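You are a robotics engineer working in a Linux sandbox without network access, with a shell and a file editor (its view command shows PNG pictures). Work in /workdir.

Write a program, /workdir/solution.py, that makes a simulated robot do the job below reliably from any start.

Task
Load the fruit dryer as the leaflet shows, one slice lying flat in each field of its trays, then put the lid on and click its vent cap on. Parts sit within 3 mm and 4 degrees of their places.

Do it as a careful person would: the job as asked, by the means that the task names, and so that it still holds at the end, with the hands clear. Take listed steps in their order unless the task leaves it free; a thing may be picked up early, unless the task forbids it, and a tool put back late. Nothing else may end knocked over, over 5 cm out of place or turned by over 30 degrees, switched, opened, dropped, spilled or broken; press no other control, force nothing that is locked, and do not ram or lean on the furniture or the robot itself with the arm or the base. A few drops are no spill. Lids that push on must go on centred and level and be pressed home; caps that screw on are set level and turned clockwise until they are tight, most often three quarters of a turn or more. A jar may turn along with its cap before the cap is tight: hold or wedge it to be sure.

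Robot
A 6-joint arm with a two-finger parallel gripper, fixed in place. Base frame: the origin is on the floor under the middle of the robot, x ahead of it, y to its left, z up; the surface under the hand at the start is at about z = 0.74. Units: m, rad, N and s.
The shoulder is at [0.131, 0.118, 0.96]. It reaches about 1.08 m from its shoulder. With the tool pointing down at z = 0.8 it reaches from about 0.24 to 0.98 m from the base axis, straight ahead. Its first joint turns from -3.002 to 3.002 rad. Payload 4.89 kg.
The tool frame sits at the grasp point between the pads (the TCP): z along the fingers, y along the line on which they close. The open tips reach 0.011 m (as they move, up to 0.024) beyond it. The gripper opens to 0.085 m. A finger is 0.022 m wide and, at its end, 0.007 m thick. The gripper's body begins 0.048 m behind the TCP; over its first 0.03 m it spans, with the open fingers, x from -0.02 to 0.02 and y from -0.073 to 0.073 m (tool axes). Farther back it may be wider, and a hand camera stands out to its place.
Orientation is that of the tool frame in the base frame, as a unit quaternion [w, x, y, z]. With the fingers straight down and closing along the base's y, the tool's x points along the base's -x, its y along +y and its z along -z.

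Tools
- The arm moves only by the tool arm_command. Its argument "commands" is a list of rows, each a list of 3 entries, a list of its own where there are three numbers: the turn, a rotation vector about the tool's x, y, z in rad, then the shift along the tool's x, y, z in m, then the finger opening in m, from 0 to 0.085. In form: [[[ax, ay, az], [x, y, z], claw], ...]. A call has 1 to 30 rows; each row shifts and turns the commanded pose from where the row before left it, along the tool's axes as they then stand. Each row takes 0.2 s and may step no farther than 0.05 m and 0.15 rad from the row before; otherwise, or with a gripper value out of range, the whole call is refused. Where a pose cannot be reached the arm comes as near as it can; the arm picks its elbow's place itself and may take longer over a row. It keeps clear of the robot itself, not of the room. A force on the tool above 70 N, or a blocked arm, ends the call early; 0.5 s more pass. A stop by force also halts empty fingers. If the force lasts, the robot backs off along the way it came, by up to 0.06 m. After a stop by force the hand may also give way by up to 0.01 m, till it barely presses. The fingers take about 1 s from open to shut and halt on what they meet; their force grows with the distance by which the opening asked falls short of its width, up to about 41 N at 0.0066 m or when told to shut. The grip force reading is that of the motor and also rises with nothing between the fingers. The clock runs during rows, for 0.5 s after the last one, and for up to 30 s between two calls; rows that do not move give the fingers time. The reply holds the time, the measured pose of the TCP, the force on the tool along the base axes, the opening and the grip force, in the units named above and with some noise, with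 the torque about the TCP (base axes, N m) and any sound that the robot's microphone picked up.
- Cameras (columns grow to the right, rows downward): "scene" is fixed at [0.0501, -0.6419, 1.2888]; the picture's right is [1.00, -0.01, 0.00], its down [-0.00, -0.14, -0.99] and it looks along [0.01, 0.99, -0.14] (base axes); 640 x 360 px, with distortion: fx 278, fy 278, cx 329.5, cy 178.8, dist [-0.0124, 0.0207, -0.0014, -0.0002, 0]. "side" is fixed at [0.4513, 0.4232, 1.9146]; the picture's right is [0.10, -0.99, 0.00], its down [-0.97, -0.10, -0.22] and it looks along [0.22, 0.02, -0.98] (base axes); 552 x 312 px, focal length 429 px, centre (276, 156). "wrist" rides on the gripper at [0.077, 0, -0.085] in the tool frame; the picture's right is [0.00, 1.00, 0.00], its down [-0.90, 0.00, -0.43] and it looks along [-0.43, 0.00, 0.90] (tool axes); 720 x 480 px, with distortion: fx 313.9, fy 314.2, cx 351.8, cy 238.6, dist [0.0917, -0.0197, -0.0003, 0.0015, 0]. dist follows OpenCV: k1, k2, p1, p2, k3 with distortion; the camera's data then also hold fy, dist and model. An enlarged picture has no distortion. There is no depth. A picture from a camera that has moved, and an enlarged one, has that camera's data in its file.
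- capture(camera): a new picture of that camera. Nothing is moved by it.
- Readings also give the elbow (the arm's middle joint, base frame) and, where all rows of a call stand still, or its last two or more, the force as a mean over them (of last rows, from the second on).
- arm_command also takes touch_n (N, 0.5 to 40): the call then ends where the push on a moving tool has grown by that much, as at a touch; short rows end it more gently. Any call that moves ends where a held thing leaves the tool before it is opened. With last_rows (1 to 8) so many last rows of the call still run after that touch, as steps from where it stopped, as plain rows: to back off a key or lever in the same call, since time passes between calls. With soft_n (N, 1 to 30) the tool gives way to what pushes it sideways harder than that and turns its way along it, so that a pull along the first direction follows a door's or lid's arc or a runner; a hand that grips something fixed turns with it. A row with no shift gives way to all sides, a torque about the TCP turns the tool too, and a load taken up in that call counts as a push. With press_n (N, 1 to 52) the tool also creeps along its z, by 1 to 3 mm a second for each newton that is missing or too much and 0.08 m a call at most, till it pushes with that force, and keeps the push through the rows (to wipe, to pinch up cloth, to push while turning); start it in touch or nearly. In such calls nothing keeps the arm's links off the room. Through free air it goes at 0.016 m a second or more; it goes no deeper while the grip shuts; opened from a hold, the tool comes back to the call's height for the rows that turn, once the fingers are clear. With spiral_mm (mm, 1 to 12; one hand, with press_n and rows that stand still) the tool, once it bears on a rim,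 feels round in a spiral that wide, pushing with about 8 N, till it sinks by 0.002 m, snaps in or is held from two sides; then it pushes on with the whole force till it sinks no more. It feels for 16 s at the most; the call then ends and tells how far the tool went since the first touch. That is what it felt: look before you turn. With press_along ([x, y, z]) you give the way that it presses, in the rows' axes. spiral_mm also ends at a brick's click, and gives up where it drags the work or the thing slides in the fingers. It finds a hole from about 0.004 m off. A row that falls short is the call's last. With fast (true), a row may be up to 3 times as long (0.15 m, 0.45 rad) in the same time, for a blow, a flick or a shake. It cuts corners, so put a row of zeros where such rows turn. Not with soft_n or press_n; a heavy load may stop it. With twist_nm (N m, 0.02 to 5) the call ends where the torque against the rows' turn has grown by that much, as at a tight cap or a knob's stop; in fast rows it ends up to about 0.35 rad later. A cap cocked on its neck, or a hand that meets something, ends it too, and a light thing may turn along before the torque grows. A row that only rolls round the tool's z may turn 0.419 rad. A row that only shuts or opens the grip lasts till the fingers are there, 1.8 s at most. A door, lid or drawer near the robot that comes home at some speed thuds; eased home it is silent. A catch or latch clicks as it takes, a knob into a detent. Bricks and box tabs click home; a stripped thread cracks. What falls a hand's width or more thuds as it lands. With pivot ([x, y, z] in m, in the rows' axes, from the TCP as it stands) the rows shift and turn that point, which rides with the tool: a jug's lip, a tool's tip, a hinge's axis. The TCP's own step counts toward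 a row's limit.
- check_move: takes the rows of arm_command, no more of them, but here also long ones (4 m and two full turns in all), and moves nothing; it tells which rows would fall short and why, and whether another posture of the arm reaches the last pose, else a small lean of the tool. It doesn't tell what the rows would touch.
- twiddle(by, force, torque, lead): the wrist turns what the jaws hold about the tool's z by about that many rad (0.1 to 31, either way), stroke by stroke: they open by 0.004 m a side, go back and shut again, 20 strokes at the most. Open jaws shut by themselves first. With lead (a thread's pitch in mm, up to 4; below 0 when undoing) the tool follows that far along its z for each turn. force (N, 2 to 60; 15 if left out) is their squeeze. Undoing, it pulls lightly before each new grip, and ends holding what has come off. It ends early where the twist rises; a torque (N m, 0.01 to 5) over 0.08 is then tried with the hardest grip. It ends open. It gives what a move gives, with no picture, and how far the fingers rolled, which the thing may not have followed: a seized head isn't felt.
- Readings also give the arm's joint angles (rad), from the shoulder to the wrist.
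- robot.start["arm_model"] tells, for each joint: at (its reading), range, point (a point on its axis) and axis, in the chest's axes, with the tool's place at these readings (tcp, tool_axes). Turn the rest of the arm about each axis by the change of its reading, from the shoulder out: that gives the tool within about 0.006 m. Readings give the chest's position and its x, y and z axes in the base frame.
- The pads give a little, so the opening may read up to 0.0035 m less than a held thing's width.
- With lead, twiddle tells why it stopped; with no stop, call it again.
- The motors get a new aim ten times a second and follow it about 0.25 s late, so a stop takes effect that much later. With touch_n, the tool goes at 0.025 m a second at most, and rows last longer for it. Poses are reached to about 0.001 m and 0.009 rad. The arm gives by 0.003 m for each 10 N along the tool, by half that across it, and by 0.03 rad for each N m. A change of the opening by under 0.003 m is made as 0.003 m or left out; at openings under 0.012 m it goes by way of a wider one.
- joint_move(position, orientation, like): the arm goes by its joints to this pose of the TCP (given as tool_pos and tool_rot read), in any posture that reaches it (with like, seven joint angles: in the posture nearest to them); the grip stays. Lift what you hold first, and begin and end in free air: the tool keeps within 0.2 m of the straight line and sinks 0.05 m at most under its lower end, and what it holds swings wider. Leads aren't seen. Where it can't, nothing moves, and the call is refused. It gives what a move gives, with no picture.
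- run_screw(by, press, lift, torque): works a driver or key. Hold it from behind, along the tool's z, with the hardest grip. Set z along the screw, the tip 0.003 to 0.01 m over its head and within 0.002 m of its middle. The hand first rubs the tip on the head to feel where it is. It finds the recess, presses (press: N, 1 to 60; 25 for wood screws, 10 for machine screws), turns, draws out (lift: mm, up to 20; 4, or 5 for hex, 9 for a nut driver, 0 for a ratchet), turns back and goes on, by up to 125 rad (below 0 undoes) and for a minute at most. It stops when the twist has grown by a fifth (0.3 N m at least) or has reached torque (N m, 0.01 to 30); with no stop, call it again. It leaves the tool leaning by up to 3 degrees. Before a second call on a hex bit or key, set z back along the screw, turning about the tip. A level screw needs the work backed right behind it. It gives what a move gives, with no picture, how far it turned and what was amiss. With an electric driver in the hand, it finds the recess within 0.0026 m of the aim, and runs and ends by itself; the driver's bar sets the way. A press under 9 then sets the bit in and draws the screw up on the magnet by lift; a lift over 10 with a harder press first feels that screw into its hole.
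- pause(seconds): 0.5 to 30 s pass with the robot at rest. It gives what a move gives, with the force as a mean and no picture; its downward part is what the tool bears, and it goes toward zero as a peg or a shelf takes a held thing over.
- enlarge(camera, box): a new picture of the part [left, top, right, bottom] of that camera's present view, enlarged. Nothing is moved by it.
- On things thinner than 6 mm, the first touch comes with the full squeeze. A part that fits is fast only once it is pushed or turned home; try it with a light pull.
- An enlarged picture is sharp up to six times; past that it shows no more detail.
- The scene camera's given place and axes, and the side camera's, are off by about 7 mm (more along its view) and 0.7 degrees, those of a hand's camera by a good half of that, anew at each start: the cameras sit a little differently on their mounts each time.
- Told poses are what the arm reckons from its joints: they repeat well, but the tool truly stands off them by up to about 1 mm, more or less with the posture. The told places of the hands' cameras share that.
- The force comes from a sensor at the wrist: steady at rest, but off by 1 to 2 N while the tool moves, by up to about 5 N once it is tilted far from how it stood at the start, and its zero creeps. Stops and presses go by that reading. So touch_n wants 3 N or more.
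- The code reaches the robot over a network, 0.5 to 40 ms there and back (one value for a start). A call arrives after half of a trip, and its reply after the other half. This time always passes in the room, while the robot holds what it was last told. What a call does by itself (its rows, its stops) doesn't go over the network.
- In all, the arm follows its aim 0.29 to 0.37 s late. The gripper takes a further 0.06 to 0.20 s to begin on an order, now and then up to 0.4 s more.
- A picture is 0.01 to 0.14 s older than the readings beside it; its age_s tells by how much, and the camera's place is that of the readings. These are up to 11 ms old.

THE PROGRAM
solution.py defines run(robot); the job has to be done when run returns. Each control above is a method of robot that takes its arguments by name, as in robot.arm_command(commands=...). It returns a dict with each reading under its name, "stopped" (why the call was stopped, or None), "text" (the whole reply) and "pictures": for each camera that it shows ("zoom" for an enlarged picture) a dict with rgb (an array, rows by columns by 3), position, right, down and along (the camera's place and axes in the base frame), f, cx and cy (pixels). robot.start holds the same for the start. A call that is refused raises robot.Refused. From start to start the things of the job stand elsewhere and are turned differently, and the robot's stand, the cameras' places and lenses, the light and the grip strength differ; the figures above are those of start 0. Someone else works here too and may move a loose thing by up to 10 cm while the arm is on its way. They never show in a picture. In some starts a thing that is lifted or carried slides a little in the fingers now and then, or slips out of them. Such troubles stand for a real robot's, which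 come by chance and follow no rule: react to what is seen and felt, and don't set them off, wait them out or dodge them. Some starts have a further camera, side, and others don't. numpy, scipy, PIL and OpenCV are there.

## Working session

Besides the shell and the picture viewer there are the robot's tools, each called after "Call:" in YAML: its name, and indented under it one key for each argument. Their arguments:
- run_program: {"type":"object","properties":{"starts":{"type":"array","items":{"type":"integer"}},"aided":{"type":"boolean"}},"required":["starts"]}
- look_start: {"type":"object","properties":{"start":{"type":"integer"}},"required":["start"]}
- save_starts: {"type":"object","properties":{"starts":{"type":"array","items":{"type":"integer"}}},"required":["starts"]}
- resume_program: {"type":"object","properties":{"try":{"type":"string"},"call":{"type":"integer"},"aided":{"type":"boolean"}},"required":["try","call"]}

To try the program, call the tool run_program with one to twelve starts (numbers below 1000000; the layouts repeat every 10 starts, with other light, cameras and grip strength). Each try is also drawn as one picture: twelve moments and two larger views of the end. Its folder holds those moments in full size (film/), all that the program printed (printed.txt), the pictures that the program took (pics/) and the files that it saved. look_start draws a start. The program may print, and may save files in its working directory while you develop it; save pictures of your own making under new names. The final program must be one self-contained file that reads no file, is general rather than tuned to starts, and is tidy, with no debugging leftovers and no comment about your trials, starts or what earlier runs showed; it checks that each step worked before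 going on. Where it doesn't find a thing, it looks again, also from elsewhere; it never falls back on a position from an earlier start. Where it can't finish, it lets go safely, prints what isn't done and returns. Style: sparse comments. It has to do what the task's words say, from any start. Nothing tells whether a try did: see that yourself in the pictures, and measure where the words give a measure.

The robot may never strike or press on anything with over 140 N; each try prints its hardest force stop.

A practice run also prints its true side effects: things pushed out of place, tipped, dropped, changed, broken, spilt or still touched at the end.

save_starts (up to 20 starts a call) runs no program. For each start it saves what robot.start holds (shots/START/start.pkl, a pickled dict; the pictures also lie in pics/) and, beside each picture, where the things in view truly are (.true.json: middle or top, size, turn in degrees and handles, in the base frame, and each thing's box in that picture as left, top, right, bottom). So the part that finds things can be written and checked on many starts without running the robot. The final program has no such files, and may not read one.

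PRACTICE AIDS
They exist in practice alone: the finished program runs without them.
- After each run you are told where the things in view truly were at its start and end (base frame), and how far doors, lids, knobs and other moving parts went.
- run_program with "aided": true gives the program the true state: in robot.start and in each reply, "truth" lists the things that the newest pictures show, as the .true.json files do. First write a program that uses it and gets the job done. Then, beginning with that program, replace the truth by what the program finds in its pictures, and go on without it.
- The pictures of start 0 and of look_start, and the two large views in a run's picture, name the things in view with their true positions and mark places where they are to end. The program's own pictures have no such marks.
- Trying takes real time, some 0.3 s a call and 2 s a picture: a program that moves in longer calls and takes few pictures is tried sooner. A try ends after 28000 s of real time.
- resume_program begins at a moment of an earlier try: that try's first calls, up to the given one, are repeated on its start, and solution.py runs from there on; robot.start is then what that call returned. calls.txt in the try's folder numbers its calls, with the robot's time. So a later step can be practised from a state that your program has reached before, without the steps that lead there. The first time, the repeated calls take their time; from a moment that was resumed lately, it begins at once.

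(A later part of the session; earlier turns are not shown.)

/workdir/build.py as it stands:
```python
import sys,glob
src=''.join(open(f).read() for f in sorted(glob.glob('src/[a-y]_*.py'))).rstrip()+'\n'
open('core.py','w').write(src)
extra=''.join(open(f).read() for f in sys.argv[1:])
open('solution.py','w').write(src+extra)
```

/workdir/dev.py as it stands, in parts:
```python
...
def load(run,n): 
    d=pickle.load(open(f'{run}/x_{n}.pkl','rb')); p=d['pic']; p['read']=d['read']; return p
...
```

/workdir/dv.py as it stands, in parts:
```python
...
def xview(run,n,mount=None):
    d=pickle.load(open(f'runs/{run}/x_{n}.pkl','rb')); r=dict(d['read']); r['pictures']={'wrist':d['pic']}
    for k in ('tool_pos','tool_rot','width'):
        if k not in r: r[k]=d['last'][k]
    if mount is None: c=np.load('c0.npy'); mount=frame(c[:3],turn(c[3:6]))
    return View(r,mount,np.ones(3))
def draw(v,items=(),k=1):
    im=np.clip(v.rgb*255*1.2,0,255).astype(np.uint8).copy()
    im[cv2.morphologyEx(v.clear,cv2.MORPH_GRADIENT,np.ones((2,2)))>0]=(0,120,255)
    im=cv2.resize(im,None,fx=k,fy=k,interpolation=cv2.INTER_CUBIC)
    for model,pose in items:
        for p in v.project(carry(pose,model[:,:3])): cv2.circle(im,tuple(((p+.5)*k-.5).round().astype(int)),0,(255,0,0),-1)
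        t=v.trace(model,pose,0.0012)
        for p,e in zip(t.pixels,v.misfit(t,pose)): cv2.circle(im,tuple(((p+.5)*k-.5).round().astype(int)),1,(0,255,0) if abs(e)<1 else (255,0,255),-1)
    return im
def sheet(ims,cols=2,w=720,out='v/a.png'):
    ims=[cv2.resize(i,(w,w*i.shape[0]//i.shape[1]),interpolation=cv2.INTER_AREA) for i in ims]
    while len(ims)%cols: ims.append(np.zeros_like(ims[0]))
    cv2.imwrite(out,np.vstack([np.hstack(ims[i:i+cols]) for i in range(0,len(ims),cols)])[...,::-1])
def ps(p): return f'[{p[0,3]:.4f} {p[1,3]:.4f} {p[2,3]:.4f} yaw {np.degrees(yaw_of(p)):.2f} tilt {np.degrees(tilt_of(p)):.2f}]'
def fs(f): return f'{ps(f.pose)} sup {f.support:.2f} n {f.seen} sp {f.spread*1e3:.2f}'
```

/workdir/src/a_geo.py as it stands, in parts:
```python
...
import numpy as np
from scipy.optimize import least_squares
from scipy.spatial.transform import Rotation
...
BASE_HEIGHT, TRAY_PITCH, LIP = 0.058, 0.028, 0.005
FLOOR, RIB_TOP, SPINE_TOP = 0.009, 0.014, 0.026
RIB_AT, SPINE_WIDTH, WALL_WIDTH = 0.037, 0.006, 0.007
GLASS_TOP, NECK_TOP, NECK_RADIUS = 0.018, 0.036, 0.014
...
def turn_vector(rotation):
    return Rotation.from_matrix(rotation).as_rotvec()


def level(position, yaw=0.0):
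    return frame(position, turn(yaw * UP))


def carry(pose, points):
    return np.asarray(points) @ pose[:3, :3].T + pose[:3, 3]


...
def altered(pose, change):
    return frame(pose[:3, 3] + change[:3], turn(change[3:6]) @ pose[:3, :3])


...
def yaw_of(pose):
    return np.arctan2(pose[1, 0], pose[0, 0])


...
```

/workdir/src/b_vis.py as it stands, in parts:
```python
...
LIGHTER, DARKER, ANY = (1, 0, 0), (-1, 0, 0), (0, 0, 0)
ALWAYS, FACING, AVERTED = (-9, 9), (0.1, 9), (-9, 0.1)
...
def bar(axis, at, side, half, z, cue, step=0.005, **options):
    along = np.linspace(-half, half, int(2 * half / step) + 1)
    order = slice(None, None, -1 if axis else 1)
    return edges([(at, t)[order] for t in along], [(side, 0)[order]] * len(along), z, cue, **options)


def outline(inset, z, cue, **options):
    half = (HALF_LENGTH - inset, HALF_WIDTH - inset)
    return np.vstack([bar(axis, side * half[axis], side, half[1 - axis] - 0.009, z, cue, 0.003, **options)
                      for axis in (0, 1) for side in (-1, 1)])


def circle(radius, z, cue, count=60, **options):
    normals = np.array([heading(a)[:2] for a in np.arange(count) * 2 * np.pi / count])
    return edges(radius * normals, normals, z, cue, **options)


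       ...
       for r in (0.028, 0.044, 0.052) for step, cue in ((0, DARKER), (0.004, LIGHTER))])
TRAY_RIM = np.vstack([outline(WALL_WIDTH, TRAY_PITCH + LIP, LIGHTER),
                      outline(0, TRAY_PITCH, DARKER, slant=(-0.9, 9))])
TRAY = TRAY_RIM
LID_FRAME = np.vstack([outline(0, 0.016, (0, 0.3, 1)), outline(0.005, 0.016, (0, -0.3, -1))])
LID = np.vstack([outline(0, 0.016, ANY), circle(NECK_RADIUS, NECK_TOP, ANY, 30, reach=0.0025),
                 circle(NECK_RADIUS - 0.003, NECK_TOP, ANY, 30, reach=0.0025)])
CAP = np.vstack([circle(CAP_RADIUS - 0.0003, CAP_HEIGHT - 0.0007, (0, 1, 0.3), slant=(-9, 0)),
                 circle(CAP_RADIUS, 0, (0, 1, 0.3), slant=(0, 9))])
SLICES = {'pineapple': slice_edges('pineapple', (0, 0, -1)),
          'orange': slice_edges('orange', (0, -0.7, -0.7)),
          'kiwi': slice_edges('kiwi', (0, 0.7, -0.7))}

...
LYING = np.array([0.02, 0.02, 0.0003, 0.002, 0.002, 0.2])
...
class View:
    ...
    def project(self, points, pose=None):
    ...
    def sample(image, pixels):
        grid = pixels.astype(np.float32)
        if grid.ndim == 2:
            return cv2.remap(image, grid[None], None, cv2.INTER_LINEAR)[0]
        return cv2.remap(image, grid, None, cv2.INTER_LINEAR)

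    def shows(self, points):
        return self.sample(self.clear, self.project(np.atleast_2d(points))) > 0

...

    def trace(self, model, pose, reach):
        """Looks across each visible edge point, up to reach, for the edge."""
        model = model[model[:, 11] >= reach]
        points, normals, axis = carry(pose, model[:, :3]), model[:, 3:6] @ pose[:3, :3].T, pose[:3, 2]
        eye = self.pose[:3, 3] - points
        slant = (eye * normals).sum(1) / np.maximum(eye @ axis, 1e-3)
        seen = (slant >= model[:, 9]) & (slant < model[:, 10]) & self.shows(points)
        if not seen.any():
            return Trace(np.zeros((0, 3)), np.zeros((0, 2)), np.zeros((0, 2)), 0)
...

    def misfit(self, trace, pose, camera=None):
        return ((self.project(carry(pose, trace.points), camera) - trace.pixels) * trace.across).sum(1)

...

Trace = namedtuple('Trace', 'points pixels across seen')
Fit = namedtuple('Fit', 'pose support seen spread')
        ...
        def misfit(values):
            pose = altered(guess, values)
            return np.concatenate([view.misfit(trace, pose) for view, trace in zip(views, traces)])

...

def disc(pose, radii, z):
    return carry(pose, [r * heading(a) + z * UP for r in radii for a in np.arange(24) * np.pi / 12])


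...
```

View /workdir/v/a.png

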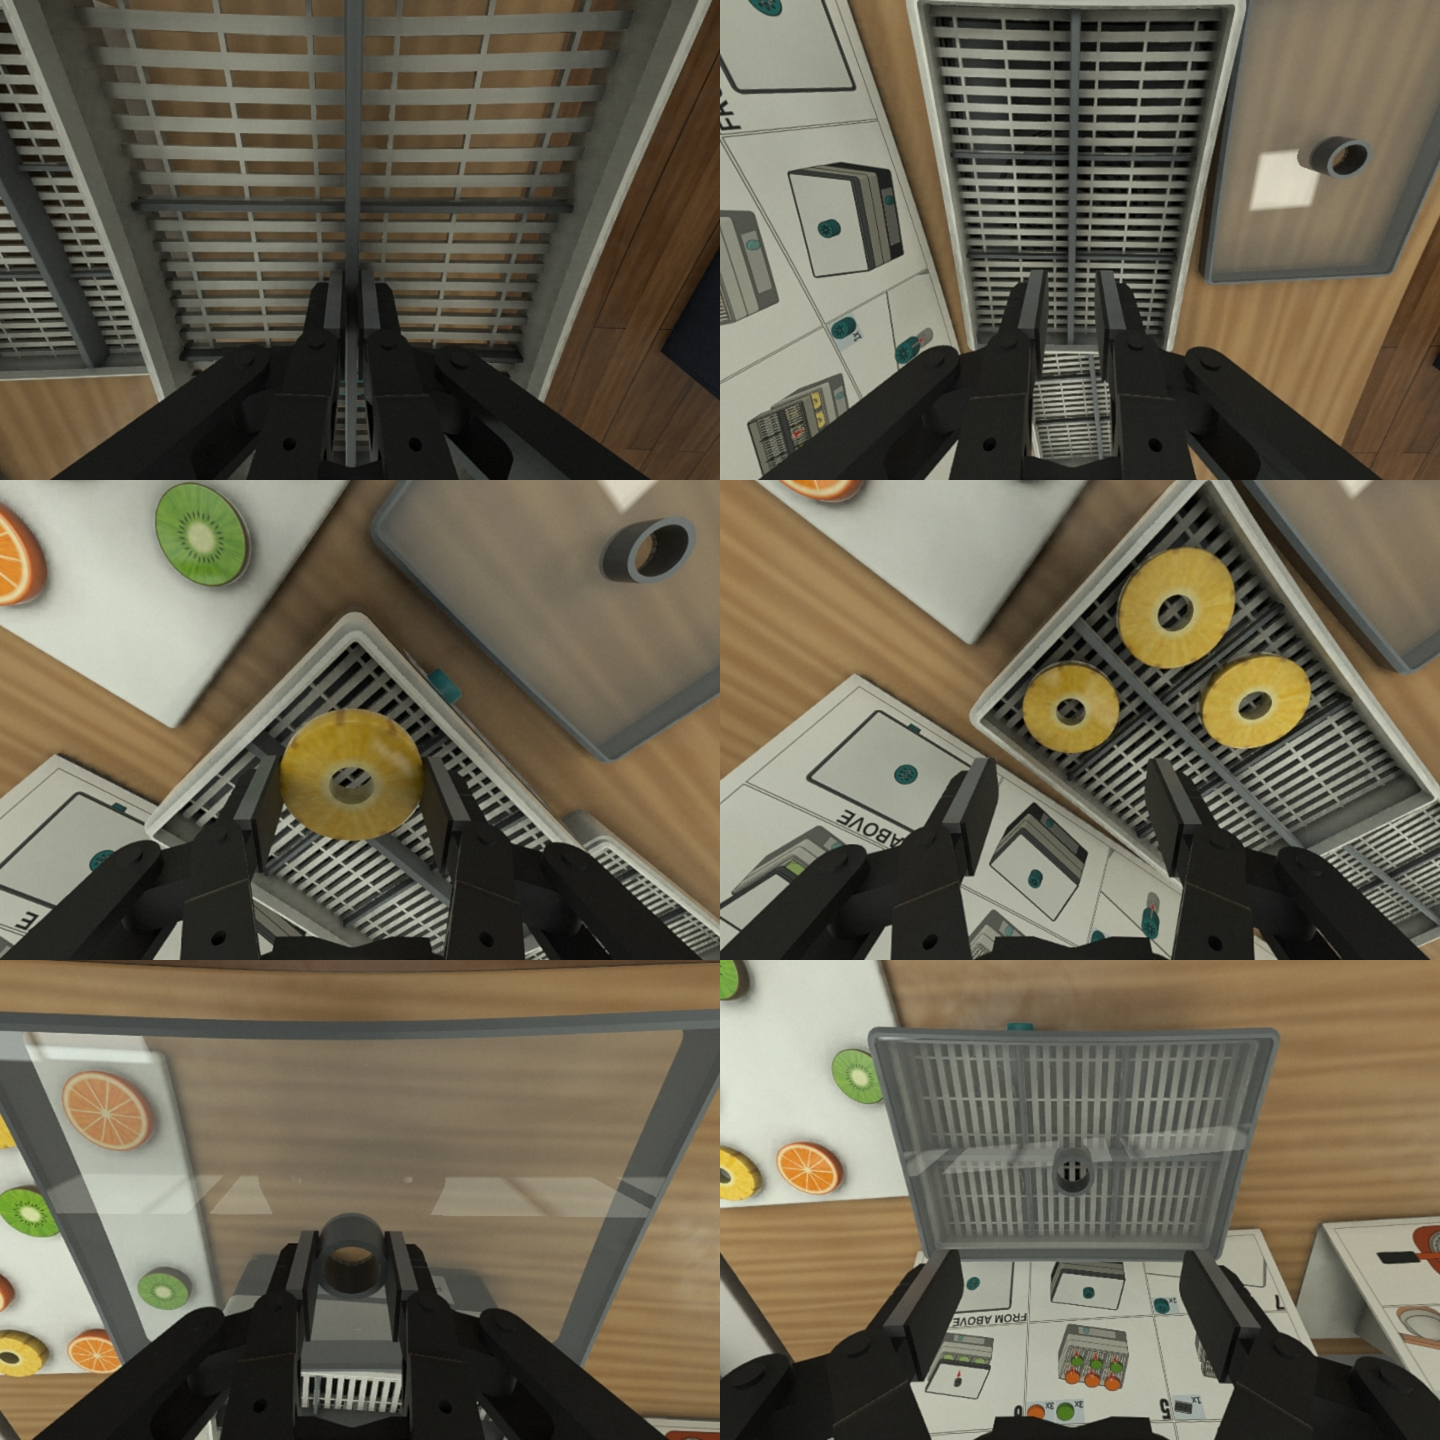

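```bash
cd /workdir; python - <<'E'
import pickle,numpy as np
for s in range(20):
    d=pickle.load(open(f'shots/{s}/start.pkl','rb'))
    print(s,d['tool_pos'],d['chest position'],d['chest axes'][0],d['arm_model'].get('tcp') if s<2 else '', list(d['pictures']))
print(d['arm_model'])
E
grep -h "cap" runs/007_start0/printed.txt | head -20; cat runs/008_start0/printed.txt | tail -30; nproc
```

```text
0 [0.5611, -0.1457, 1.0226] [0.0001, -0.0001, 0.9599] [1.0, 0.0004, 0.0] [0.5611, -0.1461, 0.0625] ['scene', 'wrist', 'side']
1 [0.5832, 0.0865, 1.0268] [-0.0, 0.0003, 0.9598] [1.0, 0.0004, 0.0] [0.5831, 0.0863, 0.0666] ['scene', 'wrist', 'side']
2 [0.6356, 0.0168, 1.0986] [0.0, -0.0001, 0.9599] [1.0, 0.0, 0.0]  ['scene', 'wrist', 'side']
3 [0.1753, 0.421, 1.1037] [-0.0002, 0.0, 0.9599] [1.0, 0.0, 0.0]  ['scene', 'wrist', 'side']
4 [0.4122, -0.1391, 1.0294] [-0.0, 0.0001, 0.96] [1.0, 0.0004, 0.0]  ['scene', 'wrist', 'side']
5 [0.3827, 0.2115, 1.0607] [0.0, -0.0001, 0.9599] [1.0, 0.0, 0.0]  ['scene', 'wrist', 'side']
6 [0.5521, 0.0974, 1.0735] [0.0, -0.0002, 0.96] [1.0, 0.0004, 0.0]  ['scene', 'wrist', 'side']
7 [0.2221, 0.5185, 1.0068] [-0.0001, 0.0001, 0.9599] [1.0, 0.0, 0.0]  ['scene', 'wrist', 'side']
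8 [0.4455, 0.2559, 1.0103] [-0.0001, 0.0, 0.96] [1.0, 0.0, 0.0]  ['scene', 'wrist', 'side']
9 [0.5551, 0.2443, 1.1037] [0.0, -0.0, 0.96] [1.0, 0.0, 0.0]  ['scene', 'wrist', 'side']
10 [0.5334, 0.1721, 1.0055] [0.0001, -0.0, 0.96] [1.0, 0.0, 0.0]  ['scene', 'wrist', 'side']
11 [0.5914, -0.2081, 1.0525] [0.0001, -0.0, 0.96] [1.0, 0.0004, 0.0]  ['scene', 'wrist', 'side']
12 [0.5517, -0.1001, 1.0896] [-0.0, 0.0001, 0.9597] [1.0, 0.0004, 0.0]  ['scene', 'wrist', 'side']
13 [0.5267, 0.1084, 1.0353] [-0.0003, -0.0002, 0.9598] [1.0, 0.0004, 0.0]  ['scene', 'wrist', 'side']
14 [0.4668, 0.2671, 1.1071] [0.0001, 0.0002, 0.96] [1.0, 0.0, 0.0]  ['scene', 'wrist', 'side']
15 [0.5598, 0.025, 1.0412] [-0.0001, 0.0, 0.9598] [1.0, 0.0, 0.0]  ['scene', 'wrist', 'side']
16 [0.5371, 0.2307, 1.0486] [0.0001, -0.0001, 0.9601] [1.0, 0.0, 0.0]  ['scene', 'wrist', 'side']
17 [0.5273, 0.1899, 1.0574] [-0.0, 0.0002, 0.9601] [1.0, 0.0, 0.0]  ['scene', 'wrist', 'side']
18 [0.6064, 0.1146, 1.0215] [-0.0001, -0.0, 0.96] [1.0, 0.0004, 0.0]  ['scene', 'wrist', 'side']
19 [0.4016, 0.2467, 1.104] [0.0001, 0.0001, 0.9599] [1.0, 0.0, 0.0]  ['scene', 'wrist', 'side']
{'at': [0.30194, -0.21729, 0.0, 1.86209, 1.6455, 1.5708, 0.30124], 'range': [[-2.96706, 2.96706], [-1.65806, 1.95477], [0.0, 0.0], [0.03491, 2.86234], [-1.15192, 4.76475], [-2.96706, 2.96706], [-3.05433, 3.05433]], 'point': [[0.06, 0.0, 0.0], [0.019, 0.1318, 0.0], [0.019, 0.1318, 0.0], [-0.0296, -0.0206, 0.415], [0.3436, 0.0957, 0.3861], [0.3059, 0.2169, 0.3861], [0.4014, 0.2467, 0.2861]], 'axis': [[0.0, 0.0, 1.0], [-0.2974, 0.9548, 0.0], [0.0, 0.0, 0.0], [-0.2974, 0.9548, 0.0], [0.2974, -0.9548, 0.0], [-0.9548, -0.2974, -0.0008], [0.0008, 0.0002, -1.0]], 'slides': [False, False, False, False, False, False, False], 'tcp': [0.4015, 0.2467, 0.1441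], 'tool_axes': [[-1.0, -0.0008, -0.0008], [-0.0008, 1.0, 0.0002], [0.0008, 0.0002, -1.0]]}
## cap hover [0.5347, 0.8254, 0.846] [-0.5, -0.2, -0.3] [0.08, -0.11, -0.05] 0.0703 0.1 [] ["joints allow a turn about the tool's z of"]
## cap around [0.5549, 0.8548, 0.7662] [-0.4, -0.2, -0.4] [0.07, -0.08, -0.02] 0.0551 0.0 [] ["joints allow a turn about the tool's z of"]
## cap gripped [0.555, 0.8546, 0.7661] [-0.7, 0.0, 0.2] [0.05, -0.11, -0.05] 0.0376 40.2 [] ["joints allow a turn about the tool's z of"]
## cap touch [-0.0036 -0.0091  0.0261] [0.7676, 0.4386, 0.9184] [-0.9, 0.9, 0.5] [0.04, -0.14, -0.07] 0.0376 40.6 ["stopped in row 5: the force on the tool changed by as much as was asked; the commanded pose now lies on the row's line, as far along as the tool got"] ["joints allow a turn about the tool's z of", 'stopped in row 5']
## cap top [0.771, 0.449, 0.9334] [0.1, -0.1, 1.0] [0.03, 0.0, 0.04] 0.0 31.2 ["stopped in row 4: the force on the tool changed by as much as was asked; the commanded pose now lies on the row's line, as far along as the tool got"] ["joints allow a turn about the tool's z of", 'stopped in row 4']
## cap push [0.7706, 0.4494, 0.9334] [0.0, -0.3, 2.0] [0.06, 0.03, 0.03] 0.0 31.0 ["stopped in row 12: the force on the tool changed by as much as was asked; the commanded pose now lies on the row's line, as far along as the tool got"] ["joints allow a turn about the tool's z of", 'stopped in row 12']
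## cap push [0.7705, 0.4494, 0.9333] [0.5, 0.0, 1.7] [0.01, 0.08, 0.03] 0.0 31.2 ["stopped in row 13: the force on the tool changed by as much as was asked; the commanded pose now lies on the row's line, as far along as the tool got"] ["joints allow a turn about the tool's z of", 'stopped in row 13']
## cap push [0.7707, 0.4487, 0.9334] [0.3, 0.5, 2.7] [0.01, 0.06, 0.03] 0.0 31.2 ["stopped in row 12: the force on the tool changed by as much as was asked; the commanded pose now lies on the row's line, as far along as the tool got"] ["joints allow a turn about the tool's z of", 'stopped in row 12']
go [0.7654 0.4402 0.9432] -> [0.7649, 0.4404, 0.9434] aerr [ 0.0037  0.0017 -0.0006] None F [-0.8, 0.1, -0.8] w 0.0376 41.2 t 246.7 []
go [0.7649 0.4404 0.8884] -> [0.7657, 0.4408, 0.8887] aerr [-0.0048 -0.0072  0.0054] None F [-0.6, 0.0, -0.5] w 0.0376 40.9 t 253.1 []
## touch [0.7657, 0.4408, 0.8887] [-0.6, 0.0, -0.5] 0.0376 [] ['chest position', 'chest axes', 'pictures']
## push [0.7655, 0.441, 0.8874] [-0.4, -0.1, 0.0] 0.0376 ['mean force: [-0.65, -0.01, -0.43]'] ["joints allow a turn about the tool's z of", 'chest position', 'chest axes', 'pictures']
## push [0.7658, 0.441, 0.8869] [-0.7, 0.4, 0.0] 0.0376 ['mean force: [-0.69, 0.18, -0.28]'] ["joints allow a turn about the tool's z of", 'chest position', 'chest axes', 'pictures']
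## push [0.7657, 0.4409, 0.886] [-0.6, 0.3, -0.1] 0.0376 ['mean force: [-0.7, 0.29, -0.36]'] ["joints allow a turn about the tool's z of", 'chest position', 'chest axes', 'pictures']
## push [0.7658, 0.4407, 0.8854] [-1.1, 0.0, 0.5] 0.0376 ['mean force: [-0.77, 0.07, 0.53]'] ["joints allow a turn about the tool's z of", 'chest position', 'chest axes', 'pictures']
## push [0.7657, 0.4404, 0.885] [-0.8, -0.2, 1.7] 0.0376 ['mean force: [-0.76, -0.17, 1.46]'] ["joints allow a turn about the tool's z of", 'chest position', 'chest axes', 'pictures']
## push [0.7657, 0.4407, 0.885] [-0.7, -1.5, 2.8] 0.0376 ['mean force: [-0.84, -1.44, 2.19]'] ["joints allow a turn about the tool's z of", 'chest position', 'chest axes', 'pictures']
## push [0.7655, 0.4408, 0.8826] [-0.7, -0.6, -0.4] 0.0376 ['mean force: [-0.69, -0.47, 1.42]'] ["joints allow a turn about the tool's z of", 'chest position', 'chest axes', 'pictures']
## push [0.7655, 0.4407, 0.8818] [-1.0, -0.2, -1.0] 0.0376 ['mean force: [-0.87, -0.42, -0.44]'] ["joints allow a turn about the tool's z of", 'chest position', 'chest axes', 'pictures']
## push [0.7658, 0.4409, 0.8805] [-1.2, -0.3, -0.7] 0.0376 ['mean force: [-0.91, -0.2, -0.6]'] ["joints allow a turn about the tool's z of", 'chest position', 'chest axes', 'pictures']
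## push [0.7658, 0.4405, 0.8796] [-0.5, -0.2, -0.7] 0.0376 ['mean force: [-0.95, -0.1, -0.56]'] ["joints allow a turn about the tool's z of", 'chest position', 'chest axes', 'pictures']
## push [0.7658, 0.4405, 0.8796] [-0.7, -0.2, -0.3] 0.0376 ['mean force: [-0.95, -0.1, -0.54]'] ["joints allow a turn about the tool's z of", 'chest position', 'chest axes', 'pictures']
## push [0.7657, 0.4406, 0.8787] [-1.0, 0.0, -0.4] 0.0376 ['mean force: [-0.93, 0.1, -0.31]'] ["joints allow a turn about the tool's z of", 'chest position', 'chest axes', 'pictures']
## push [0.7657, 0.4407, 0.8774] [-0.8, -0.1, -0.1] 0.0376 ['mean force: [-0.79, 0.0, -0.21]'] ["joints allow a turn about the tool's z of", 'chest position', 'chest axes', 'pictures']
## push [0.7656, 0.4406, 0.8766] [-0.7, 0.0, -0.1] 0.0376 ['mean force: [-0.75, 0.15, -0.18]'] ["joints allow a turn about the tool's z of", 'chest position', 'chest axes', 'pictures']
## push [0.7655, 0.4407, 0.8754] [-1.0, 0.5, 0.0] 0.0376 ['mean force: [-0.85, 0.18, -0.17]'] ["joints allow a turn about the tool's z of", 'chest position', 'chest axes', 'pictures']
## push [0.7655, 0.4404, 0.8744] [-0.8, -0.2, -0.2] 0.0376 ['mean force: [-0.83, 0.22, -0.24]'] ["joints allow a turn about the tool's z of", 'chest position', 'chest axes', 'pictures']
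go [0.7655 0.4404 0.8754] -> [0.7654, 0.4404, 0.8754] aerr [0.0016 0.001  0.0005] None F [-0.4, 0.1, -0.5] w 0.0376 40.8 t 275.2 []
## relax [0.7654, 0.4404, 0.8754] [-0.4, 0.1, -0.5] 0.0376 [] ['chest position', 'chest axes', 'pictures']
go [0.7654 0.4404 0.8754] -> [0.7655, 0.4404, 0.8755] aerr [0.0016 0.001  0.0005] None F [-0.7, 0.2, -0.1] w 0.0551 0.2 t 276.8 []
go [0.7655 0.4404 0.9355] -> [0.7663, 0.4407, 0.9356] aerr [-0.0038  0.004  -0.0041] None F [-0.6, 0.0, -0.3] w 0.0551 0.1 t 277.9 []
go [0.75  0.449 0.99 ] -> [0.75, 0.4491, 0.9907] aerr [-0.0008  0.0007 -0.0039] None F [-0.7, 0.2, 0.7] w 0.0851 0.1 t 281.9 []
2
```

```bash
cd /workdir; python - <<'E'
import re
s=open('src/b_vis.py').read()
a=s.index("    def trace(self, model, pose, reach):"); b=s.index("    def misfit(self, trace")
s=s[:a]+'''    def strips(self, model, pose, reach, count):
        """The strength of an edge along a short line across each visible edge point."""
        model = model[model[:, 11] >= reach]
        points, normals, axis = carry(pose, model[:, :3]), model[:, 3:6] @ pose[:3, :3].T, pose[:3, 2]
        eye = self.pose[:3, 3] - points
        slant = (eye * normals).sum(1) / np.maximum(eye @ axis, 1e-3)
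        seen = (slant >= model[:, 9]) & (slant < model[:, 10]) & self.shows(points)
        model, points, normals = model[seen], points[seen], normals[seen]
        pixels = self.project(points)
        along = self.project(points + 1e-3 * np.cross(axis, normals)) - pixels
        along /= np.linalg.norm(along, axis=1, keepdims=True) + 1e-9
        across = along[:, ::-1] * (1, -1)
        scale = ((self.project(points + 1e-3 * normals) - pixels) * across).sum(1) * 1e3
        across *= np.sign(scale)[:, None]
        step = np.maximum(np.abs(scale) * reach, 2) / (count // 2)
        grid = pixels[:, None] + np.outer(step, np.arange(count) - count // 2)[..., None] * across[:, None]
        slope = sum(self.sample(image, grid + shift * along[:, None]) * across[:, None, i:i + 1]
                    for i, image in enumerate(self.slopes) for shift in (-1.5, 0, 1.5)) / 3
        cue = model[:, None, 6:9]
        strength = np.where(cue.any(2), (slope * cue).sum(2), np.linalg.norm(slope, axis=2))
        return Trace(model, pixels, across), step, strength * self.sample(self.clear, grid)

    def trace(self, model, pose, reach):
        """The edge points found within reach, and the number of plain ones looked for."""
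        line, step, strength = self.strips(model, pose, reach, 21)
        middle = strength[:, 1:-1]
        peak = (middle >= strength[:, :-2]) & (middle > strength[:, 2:]) & (middle > 0.6)
        rank = peak * np.sqrt(np.abs(middle)) * (1 - 0.5 * np.linspace(-0.9, 0.9, 19) ** 2)
        found = np.flatnonzero(rank.any(1))
        best = rank[found].argmax(1) + 1
        before, top, after = (strength[found, best + k] for k in (-1, 0, 1))
        offset = step[found] * (best - 10 + (before - after) / (2 * (before - 2 * top + after)))
        pixels = line.pixels[found] + offset[:, None] * line.across[found]
        return Trace(line.model[found], pixels, line.across[found]), (line.model[:, 11] == 1).sum()

'''+s[b:]
s=s.replace("carry(pose, trace.points), camera)","carry(pose, trace.model[:, :3]), camera)")
s=s.replace('''        grid = pixels.astype(np.float32)
        if grid.ndim == 2:''','''        grid = pixels.astype(np.float32)
        if not grid.size:
            return np.zeros(grid.shape[:-1] + image.shape[2:], image.dtype)
        if grid.ndim == 2:''')
a=s.index("Trace = namedtuple"); b=s.index("def disc(")
s=s[:a]+'''Trace = namedtuple('Trace', 'model pixels across')
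Fit = namedtuple('Fit', 'pose support seen spread')


def slopes_of(function, values):
    errors = function(values)
    steps = 1e-6 * np.eye(len(values))
    return errors, np.column_stack([(function(values + step) - errors) / 1e-6 for step in steps])


def search(view, model, guess, leeway, reach):
    """The best of many poses within reach of the guess, by rounds of drawing and picking."""
    line, step, strength = view.strips(model, guess, reach, 61)
    if len(step) < 8:
        return guess
    _, slopes = slopes_of(lambda change: view.misfit(line, altered(guess, change)) / step, np.zeros(6))
    spread = np.minimum(leeway, 18 / (np.abs(slopes).max(0) + 1e-9))
    worth = np.pad(np.maximum(strength, 0) / (np.abs(strength) + 1.5), ((0, 0), (1, 1)))
    random, best = np.random.default_rng(0), np.zeros((1, 6))
    for blur, scatter in ((2.5, 1.0), (2.0, 0.4), (1.5, 0.2), (1.0, 0.1), (0.7, 0.05)):
        draws = best[random.integers(len(best), size=1200)] + scatter * spread * random.normal(size=(1200, 6))
        draws = np.vstack([best, draws])
        cells = np.clip(draws @ slopes.T + 31.5, 0, 62).astype(int)
        score = gaussian_filter1d(worth, blur)[np.arange(len(step)), cells].mean(1)
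        best = draws[np.argsort(0.002 * ((draws / leeway) ** 2).sum(1) - score)[:30]]
    return altered(guess, best[0])


def fit(view, model, guess, leeway, reach=0.006):
    """The pose near the guess that lays the model's edges on those in the view."""
    start = search(view, model, guess, leeway, reach) if reach > 0.003 else guess
    change = np.r_[start[:3, 3] - guess[:3, 3], turn_vector(start[:3, :3] @ guess[:3, :3].T)]
    for reach in (0.003, 0.002, 0.0012):
        trace, seen = view.trace(model, altered(guess, change), reach)
        if min(len(trace.model), seen) < 8:
            return Fit(guess, 0.0, 0, np.inf)
        for softness in (600 * reach, 400 * reach, 250 * reach, 250 * reach):
            errors, slopes = slopes_of(lambda values: view.misfit(trace, altered(guess, values)), change)
            weighted = slopes.T * min(4.0, 200 / len(errors)) / (1 + (errors / max(softness, 0.6)) ** 2)
            information = weighted @ slopes + np.diag(leeway ** -2.0)
            change -= np.linalg.solve(information, weighted @ errors + change / leeway ** 2)
    pose = altered(guess, change)
    agree = (np.abs(view.misfit(trace, pose)) < 1) & (trace.model[:, 11] == 1)
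    spread = np.sqrt(np.linalg.eigvalsh(np.linalg.inv(information)[:2, :2]).max())
    return Fit(pose, agree.sum() / seen, seen, spread)


'''+s[b:]
s=s.replace('''TRAY = TRAY_RIM
''','''TRAY = np.vstack(
    [TRAY_RIM]
    + [bar(0, k * 0.00925 + side * 0.0023, side, 0.06, FLOOR, DARKER, 0.017, slant=(-9, 0.2), reach=0.003)
       for k in range(-11, 12) if abs(k) != 4 for side in (-1, 1)]
    + [bar(1, side * SPINE_WIDTH / 2, side, 0.1, SPINE_TOP, ANY, slant=AVERTED, reach=0.003) for side in (-1, 1)])
''')
open('src/b_vis.py','w').write(s)
s=open('src/a_geo.py').read()
s=s.replace("from scipy.optimize import","from scipy.ndimage import gaussian_filter1d\nfrom scipy.optimize import")
open('src/a_geo.py','w').write(s)
s=open('dv.py').read()
s=s.replace("t=v.trace(model,pose,0.0012)","t,_=v.trace(model,pose,0.0012)")
open('dv.py','w').write(s)
E
python build.py; cat > t1.py <<'E'
from dv import *
ims=[]
B=level((0.7705,0.4495,0.798),np.radians(-95))
rng=np.random.default_rng(1)
for n in ['trayon','sliceover0','sliceover1','sliceover2','sliceafter0','sliceafter2']:
    v=xview('006_start0',n)
    for k in range(3):
        t=time.time()
        f=fit(v,TRAY,altered(B,rng.normal(size=6)*[.003,.003,0,0,0,.02]),LYING,0.008)
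        print(n,fs(f),round(time.time()-t,2))
    ims.append(draw(v,[(TRAY,f.pose)],2))
sheet(ims[:4],2,900)
E
python t1.py
```

```text
trayon [0.7697 0.4499 0.7984 yaw -95.00 tilt 0.01] sup 1.00 n 284 sp 0.07 0.05
trayon [0.7697 0.4499 0.7984 yaw -95.00 tilt 0.01] sup 1.00 n 284 sp 0.07 0.05
trayon [0.7697 0.4499 0.7984 yaw -95.00 tilt 0.01] sup 1.00 n 284 sp 0.07 0.04
sliceover0 [0.7673 0.4502 0.7985 yaw -95.09 tilt 0.12] sup 0.56 n 178 sp 0.12 0.03
sliceover0 [0.7673 0.4502 0.7985 yaw -95.09 tilt 0.12] sup 0.56 n 179 sp 0.12 0.03
sliceover0 [0.7726 0.4499 0.7982 yaw -95.05 tilt 0.06] sup 0.46 n 167 sp 0.13 0.03
sliceover1 [0.7677 0.4495 0.7982 yaw -95.01 tilt 0.15] sup 0.52 n 259 sp 0.11 0.04
sliceover1 [0.7677 0.4495 0.7982 yaw -95.01 tilt 0.13] sup 0.54 n 259 sp 0.10 0.04
sliceover1 [0.7675 0.4495 0.7982 yaw -95.03 tilt 0.10] sup 0.56 n 259 sp 0.09 0.04
sliceover2 [0.7689 0.4496 0.7976 yaw -94.92 tilt 0.04] sup 0.65 n 261 sp 0.09 0.04
sliceover2 [0.7689 0.4496 0.7976 yaw -94.92 tilt 0.04] sup 0.65 n 261 sp 0.09 0.04
sliceover2 [0.7689 0.4496 0.7976 yaw -94.92 tilt 0.04] sup 0.65 n 261 sp 0.09 0.04
sliceafter0 [0.7679 0.4498 0.7987 yaw -95.18 tilt 0.15] sup 0.58 n 250 sp 0.13 0.03
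sliceafter0 [0.7679 0.4498 0.7987 yaw -95.18 tilt 0.15] sup 0.59 n 250 sp 0.13 0.03
sliceafter0 [0.7679 0.4498 0.7987 yaw -95.18 tilt 0.15] sup 0.58 n 250 sp 0.13 0.03
sliceafter2 [0.7696 0.4490 0.7982 yaw -94.20 tilt 0.03] sup 0.87 n 350 sp 0.09 0.04
sliceafter2 [0.7696 0.4490 0.7982 yaw -94.20 tilt 0.03] sup 0.87 n 350 sp 0.09 0.04
sliceafter2 [0.7696 0.4490 0.7983 yaw -94.20 tilt 0.03] sup 0.87 n 350 sp 0.09 0.05
```

View /workdir/v/a.png

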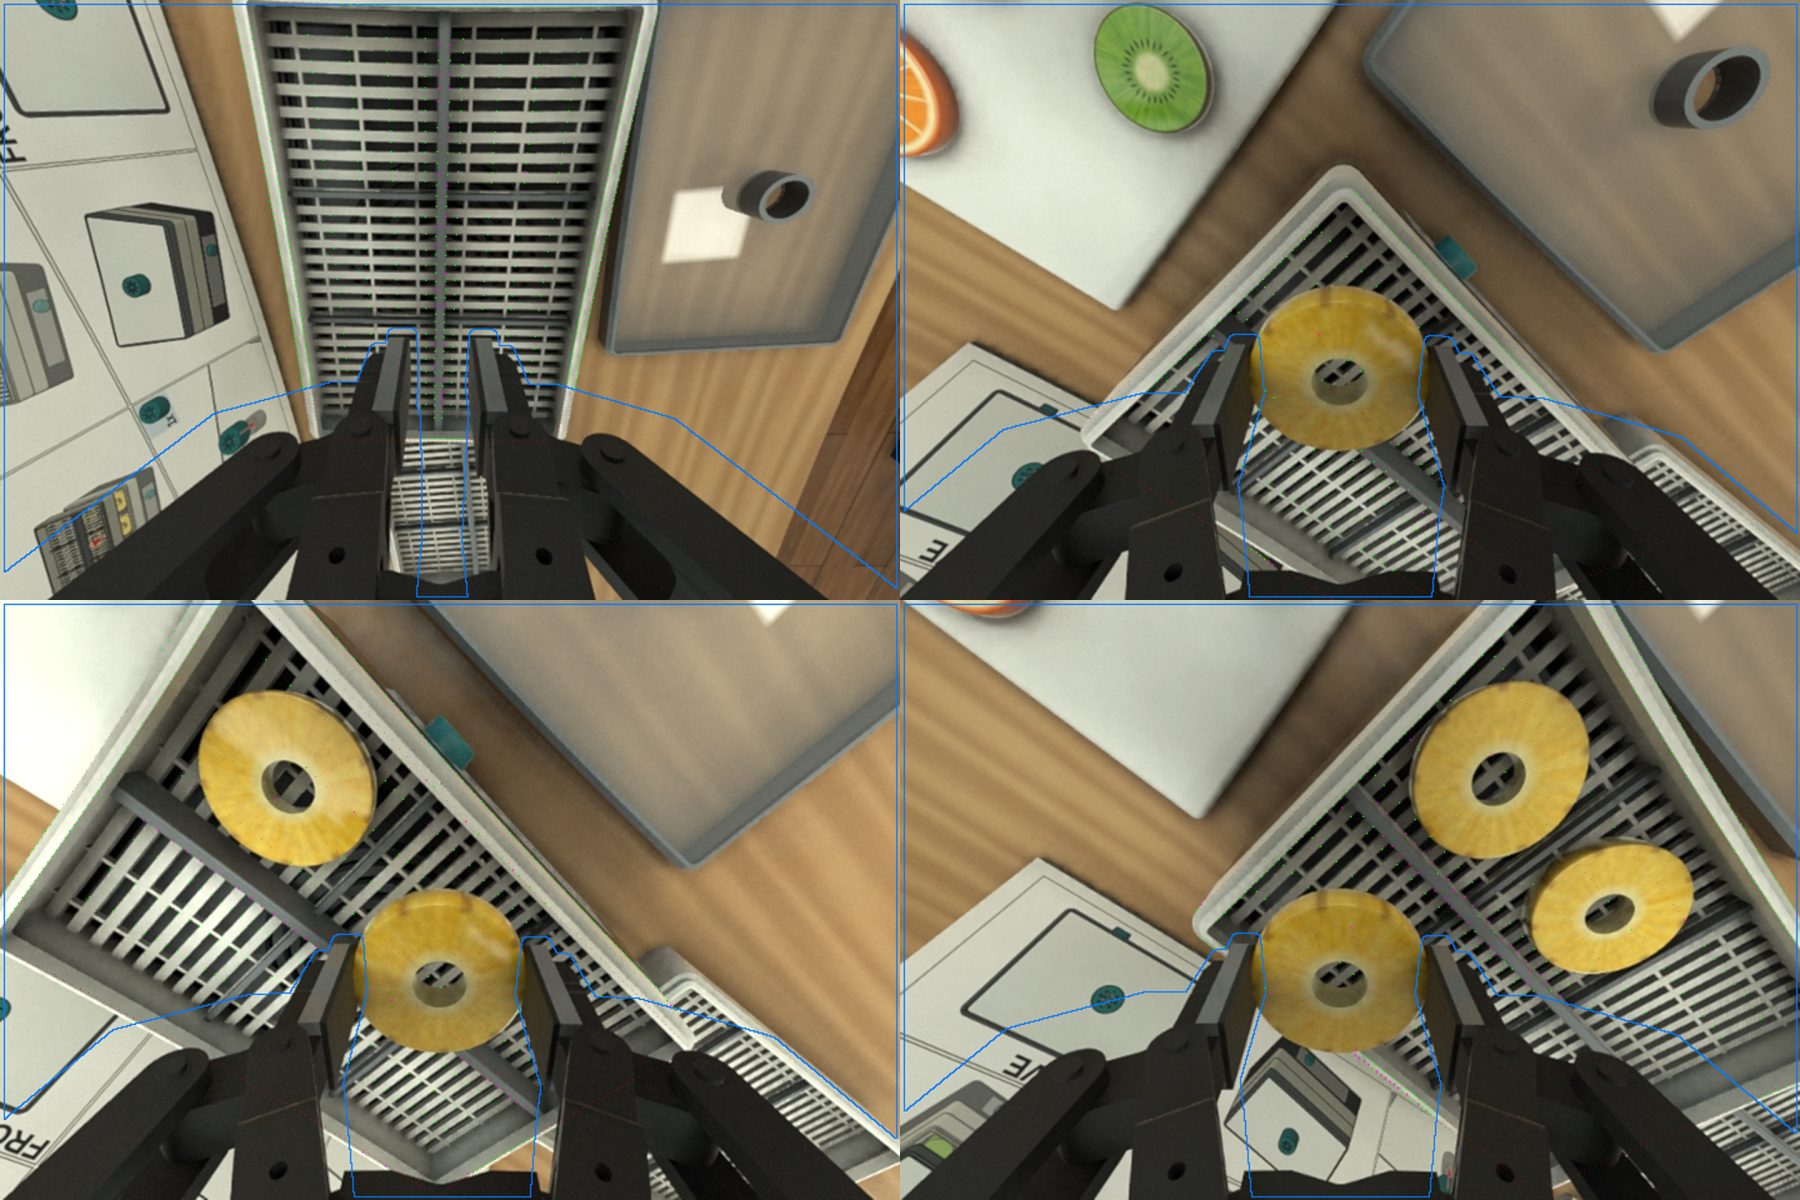

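```bash
cd /workdir; cat > t1.py <<'E'
from dv import *
B=level((0.7697,0.4499,0.798),np.radians(-95))
ims=[]
for n,(x0,y0) in (('sliceover0',(260,110)),('sliceover1',(290,70)),('sliceafter2',(230,120)),('sliceover2',(230,130))):
    v=xview('006_start0',n)
    P=B if n!='sliceafter2' else level((0.7696,0.449,0.798),np.radians(-94.2))
    k=5
    im=np.clip(v.rgb*255*1.2,0,255).astype(np.uint8)[y0:y0+130,x0:x0+180]
    im=cv2.resize(im,None,fx=k,fy=k,interpolation=cv2.INTER_CUBIC)
    for (ins,z,c) in ((.007,.033,(255,0,0)),(.0055,.033,(255,255,0)),(.0035,.031,(0,255,0)),(.0035,.028,(0,255,255)),(0,.028,(0,0,255)),(0,0,(255,0,255))):
        for p in v.project(carry(P,outline(ins,z,ANY)[::2,:3])): cv2.circle(im,tuple(((p-(x0,y0)+.5)*k-.5).round().astype(int)),2,c,-1)
    ims.append(im)
sheet(ims,2,900)
E
python t1.py
```

```text
(no output)
```

View /workdir/v/a.png

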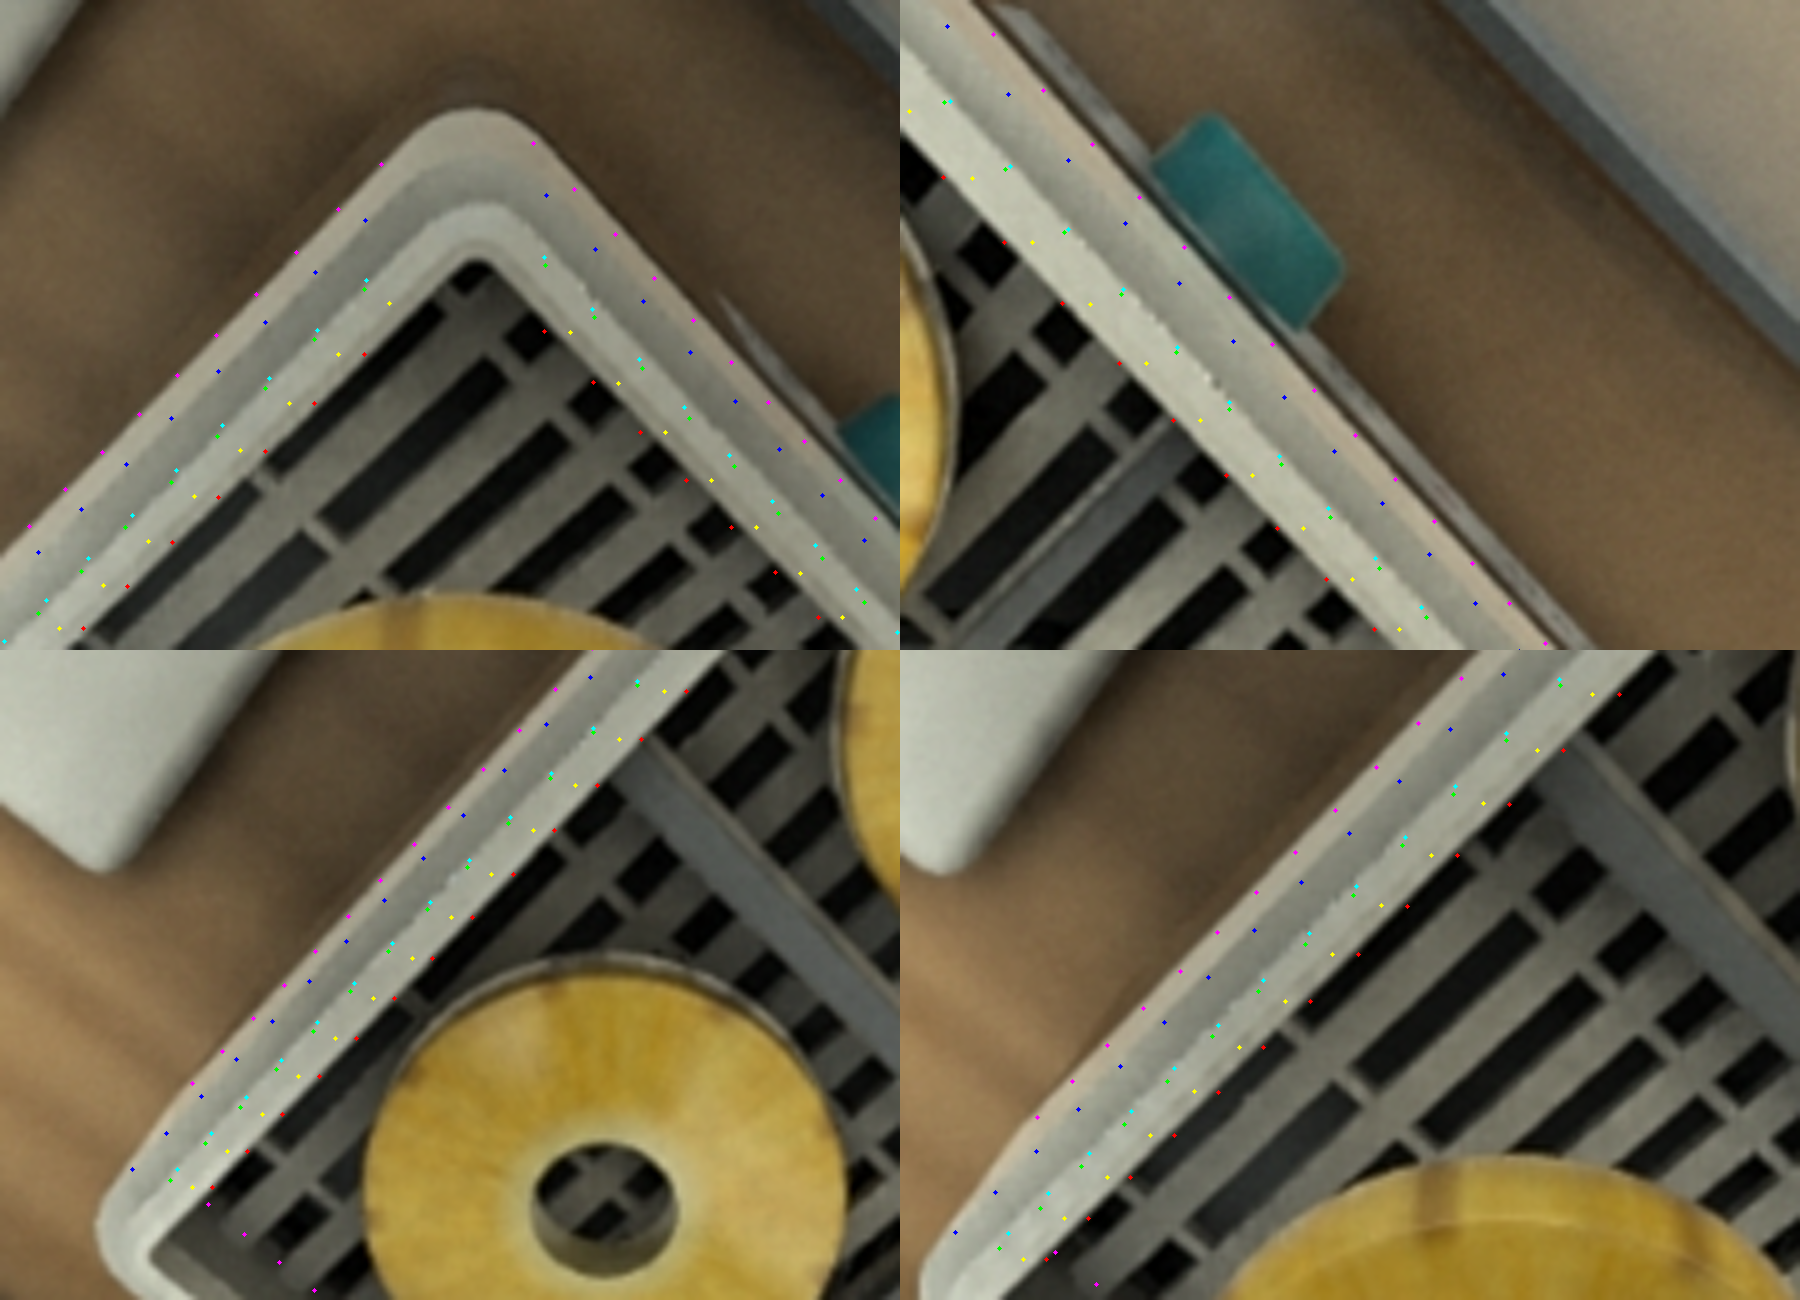

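```bash
cd /workdir; python - <<'E'
s=open('src/b_vis.py').read()
a=s.index("TRAY_RIM = "); b=s.index("CAP = ")
s=s[:a]+'''TRAY_RIM = np.vstack([outline(WALL_WIDTH, TRAY_PITCH + LIP, LIGHTER),
                      outline(0, TRAY_PITCH, DARKER, slant=(-0.9, 0.03))])
TRAY = np.vstack(
    [TRAY_RIM, outline(0, 0, DARKER, slant=(0.03, 9), reach=0.02)]
    + [bar(0, k * 0.00925 + side * 0.0023, side, 0.06, FLOOR, DARKER, 0.017, slant=(-9, 0.2), reach=0.003)
       for k in range(-11, 12) if abs(k) != 4 for side in (-1, 1)]
    + [bar(1, side * SPINE_WIDTH / 2, side, 0.1, SPINE_TOP, ANY, slant=AVERTED, reach=0.003) for side in (-1, 1)])
LID_FRAME = np.vstack([outline(0, 0.016, (0, 0.3, 1)), outline(0.005, 0.016, (0, -0.3, -1))])
LID = np.vstack([outline(0, 0.016, ANY), circle(NECK_RADIUS, NECK_TOP, ANY, 30, reach=0.0025),
                 circle(NECK_RADIUS - 0.003, NECK_TOP, ANY, 30, reach=0.0025)])
'''+s[b:]
open('src/b_vis.py','w').write(s)
E
python build.py; cat > t1.py <<'E'
from dv import *
ims=[]
B=level((0.7705,0.4495,0.798),np.radians(-95))
rng=np.random.default_rng(1)
for n in ['trayon','sliceover0','sliceover1','sliceover2','sliceafter0','sliceafter2']:
    v=xview('006_start0',n)
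    for k in range(2):
        f=fit(v,TRAY,altered(B,rng.normal(size=6)*[.003,.003,0,0,0,.02]),LYING,0.008)
        print(n,fs(f))
def crop(v,P,x0,y0,lines,w=240,h=160):
    k=900/w
    im=np.clip(v.rgb*255*1.4,0,255).astype(np.uint8)[y0:y0+h,x0:x0+w]
    im=cv2.resize(im,None,fx=k,fy=k,interpolation=cv2.INTER_CUBIC)
    for (m,c) in lines:
        for p in v.project(carry(P,m[::2,:3])): cv2.circle(im,tuple(((p-(x0,y0)+.5)*k-.5).round().astype(int)),2,c,-1)
    return im
v=xview('006_start0','trayheld')
P=level(v.tool[:3,3]-[0,0,.012+.0235],np.radians(-89)); P=level(v.tool[:3,3]-[0,0,.012+.0235],yaw_of(v.tool))
f=fit(v,TRAY,P,np.array([.005,.005,.002,.03,.03,.02]),0.008); print(ps(P),fs(f))
lines=[(outline(.007,.033,ANY),(255,0,0)),(outline(0,.028,ANY),(0,0,255))]+[(bar(0,x+s*.0015,s,.07,.014,ANY),(0,255,0)) for x in (-.037,.037) for s in (-1,1)]+[(bar(1,s*.003,s,.1,.026,ANY),(255,255,0)) for s in (-1,1)]+[(bar(0,k*.00925+s*.0023,s,.03,.009,ANY),(255,0,255)) for k in range(-11,12) for s in (-1,1)]
ims=[crop(v,f.pose,40,100,lines,360,240),crop(v,f.pose,240,130,lines,180,120)]
v=xview('007_start0','l1')
P=level(v.tool[:3,3]-[0,0,.018+.0232],np.pi/2)
ll=[(outline(0,.016,ANY),(255,0,0)),(outline(0.005,.016,ANY),(0,255,0)),(outline(0.003,0,ANY),(0,0,255)),(circle(.014,.036,ANY),(255,255,0)),(circle(.011,.036,ANY),(255,255,0))]
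ims+=[crop(v,P,0,20,ll,420,280)]
v=xview('007_start0','l3'); P=level((0.7695,0.4495,0.854),np.radians(-94.5))
ims+=[crop(v,P,130,50,ll,300,200)]
sheet(ims,2,900)
E
python t1.py
```

```text
trayon [0.7697 0.4499 0.7984 yaw -95.00 tilt 0.01] sup 1.00 n 284 sp 0.07
trayon [0.7697 0.4499 0.7984 yaw -95.00 tilt 0.01] sup 1.00 n 284 sp 0.07
sliceover0 [0.7689 0.4502 0.7981 yaw -94.98 tilt 0.06] sup 0.88 n 90 sp 0.09
sliceover0 [0.7689 0.4502 0.7981 yaw -94.98 tilt 0.06] sup 0.88 n 90 sp 0.09
sliceover1 [0.7694 0.4493 0.7980 yaw -95.03 tilt 0.06] sup 0.82 n 195 sp 0.07
sliceover1 [0.7694 0.4493 0.7980 yaw -95.03 tilt 0.06] sup 0.82 n 195 sp 0.07
sliceover2 [0.7689 0.4495 0.7977 yaw -94.90 tilt 0.06] sup 0.76 n 217 sp 0.08
sliceover2 [0.7689 0.4495 0.7977 yaw -94.90 tilt 0.06] sup 0.76 n 217 sp 0.08
sliceafter0 [0.7691 0.4499 0.7981 yaw -94.99 tilt 0.04] sup 0.93 n 145 sp 0.10
sliceafter0 [0.7691 0.4499 0.7981 yaw -94.99 tilt 0.04] sup 0.93 n 145 sp 0.10
sliceafter2 [0.7696 0.4489 0.7983 yaw -94.20 tilt 0.02] sup 1.00 n 303 sp 0.08
sliceafter2 [0.7696 0.4489 0.7983 yaw -94.20 tilt 0.02] sup 1.00 n 303 sp 0.08
[0.5641 0.7064 0.8246 yaw -89.68 tilt 0.00] [0.5647 0.6968 0.8259 yaw -89.39 tilt 0.56] sup 0.97 n 152 sp 0.08
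```

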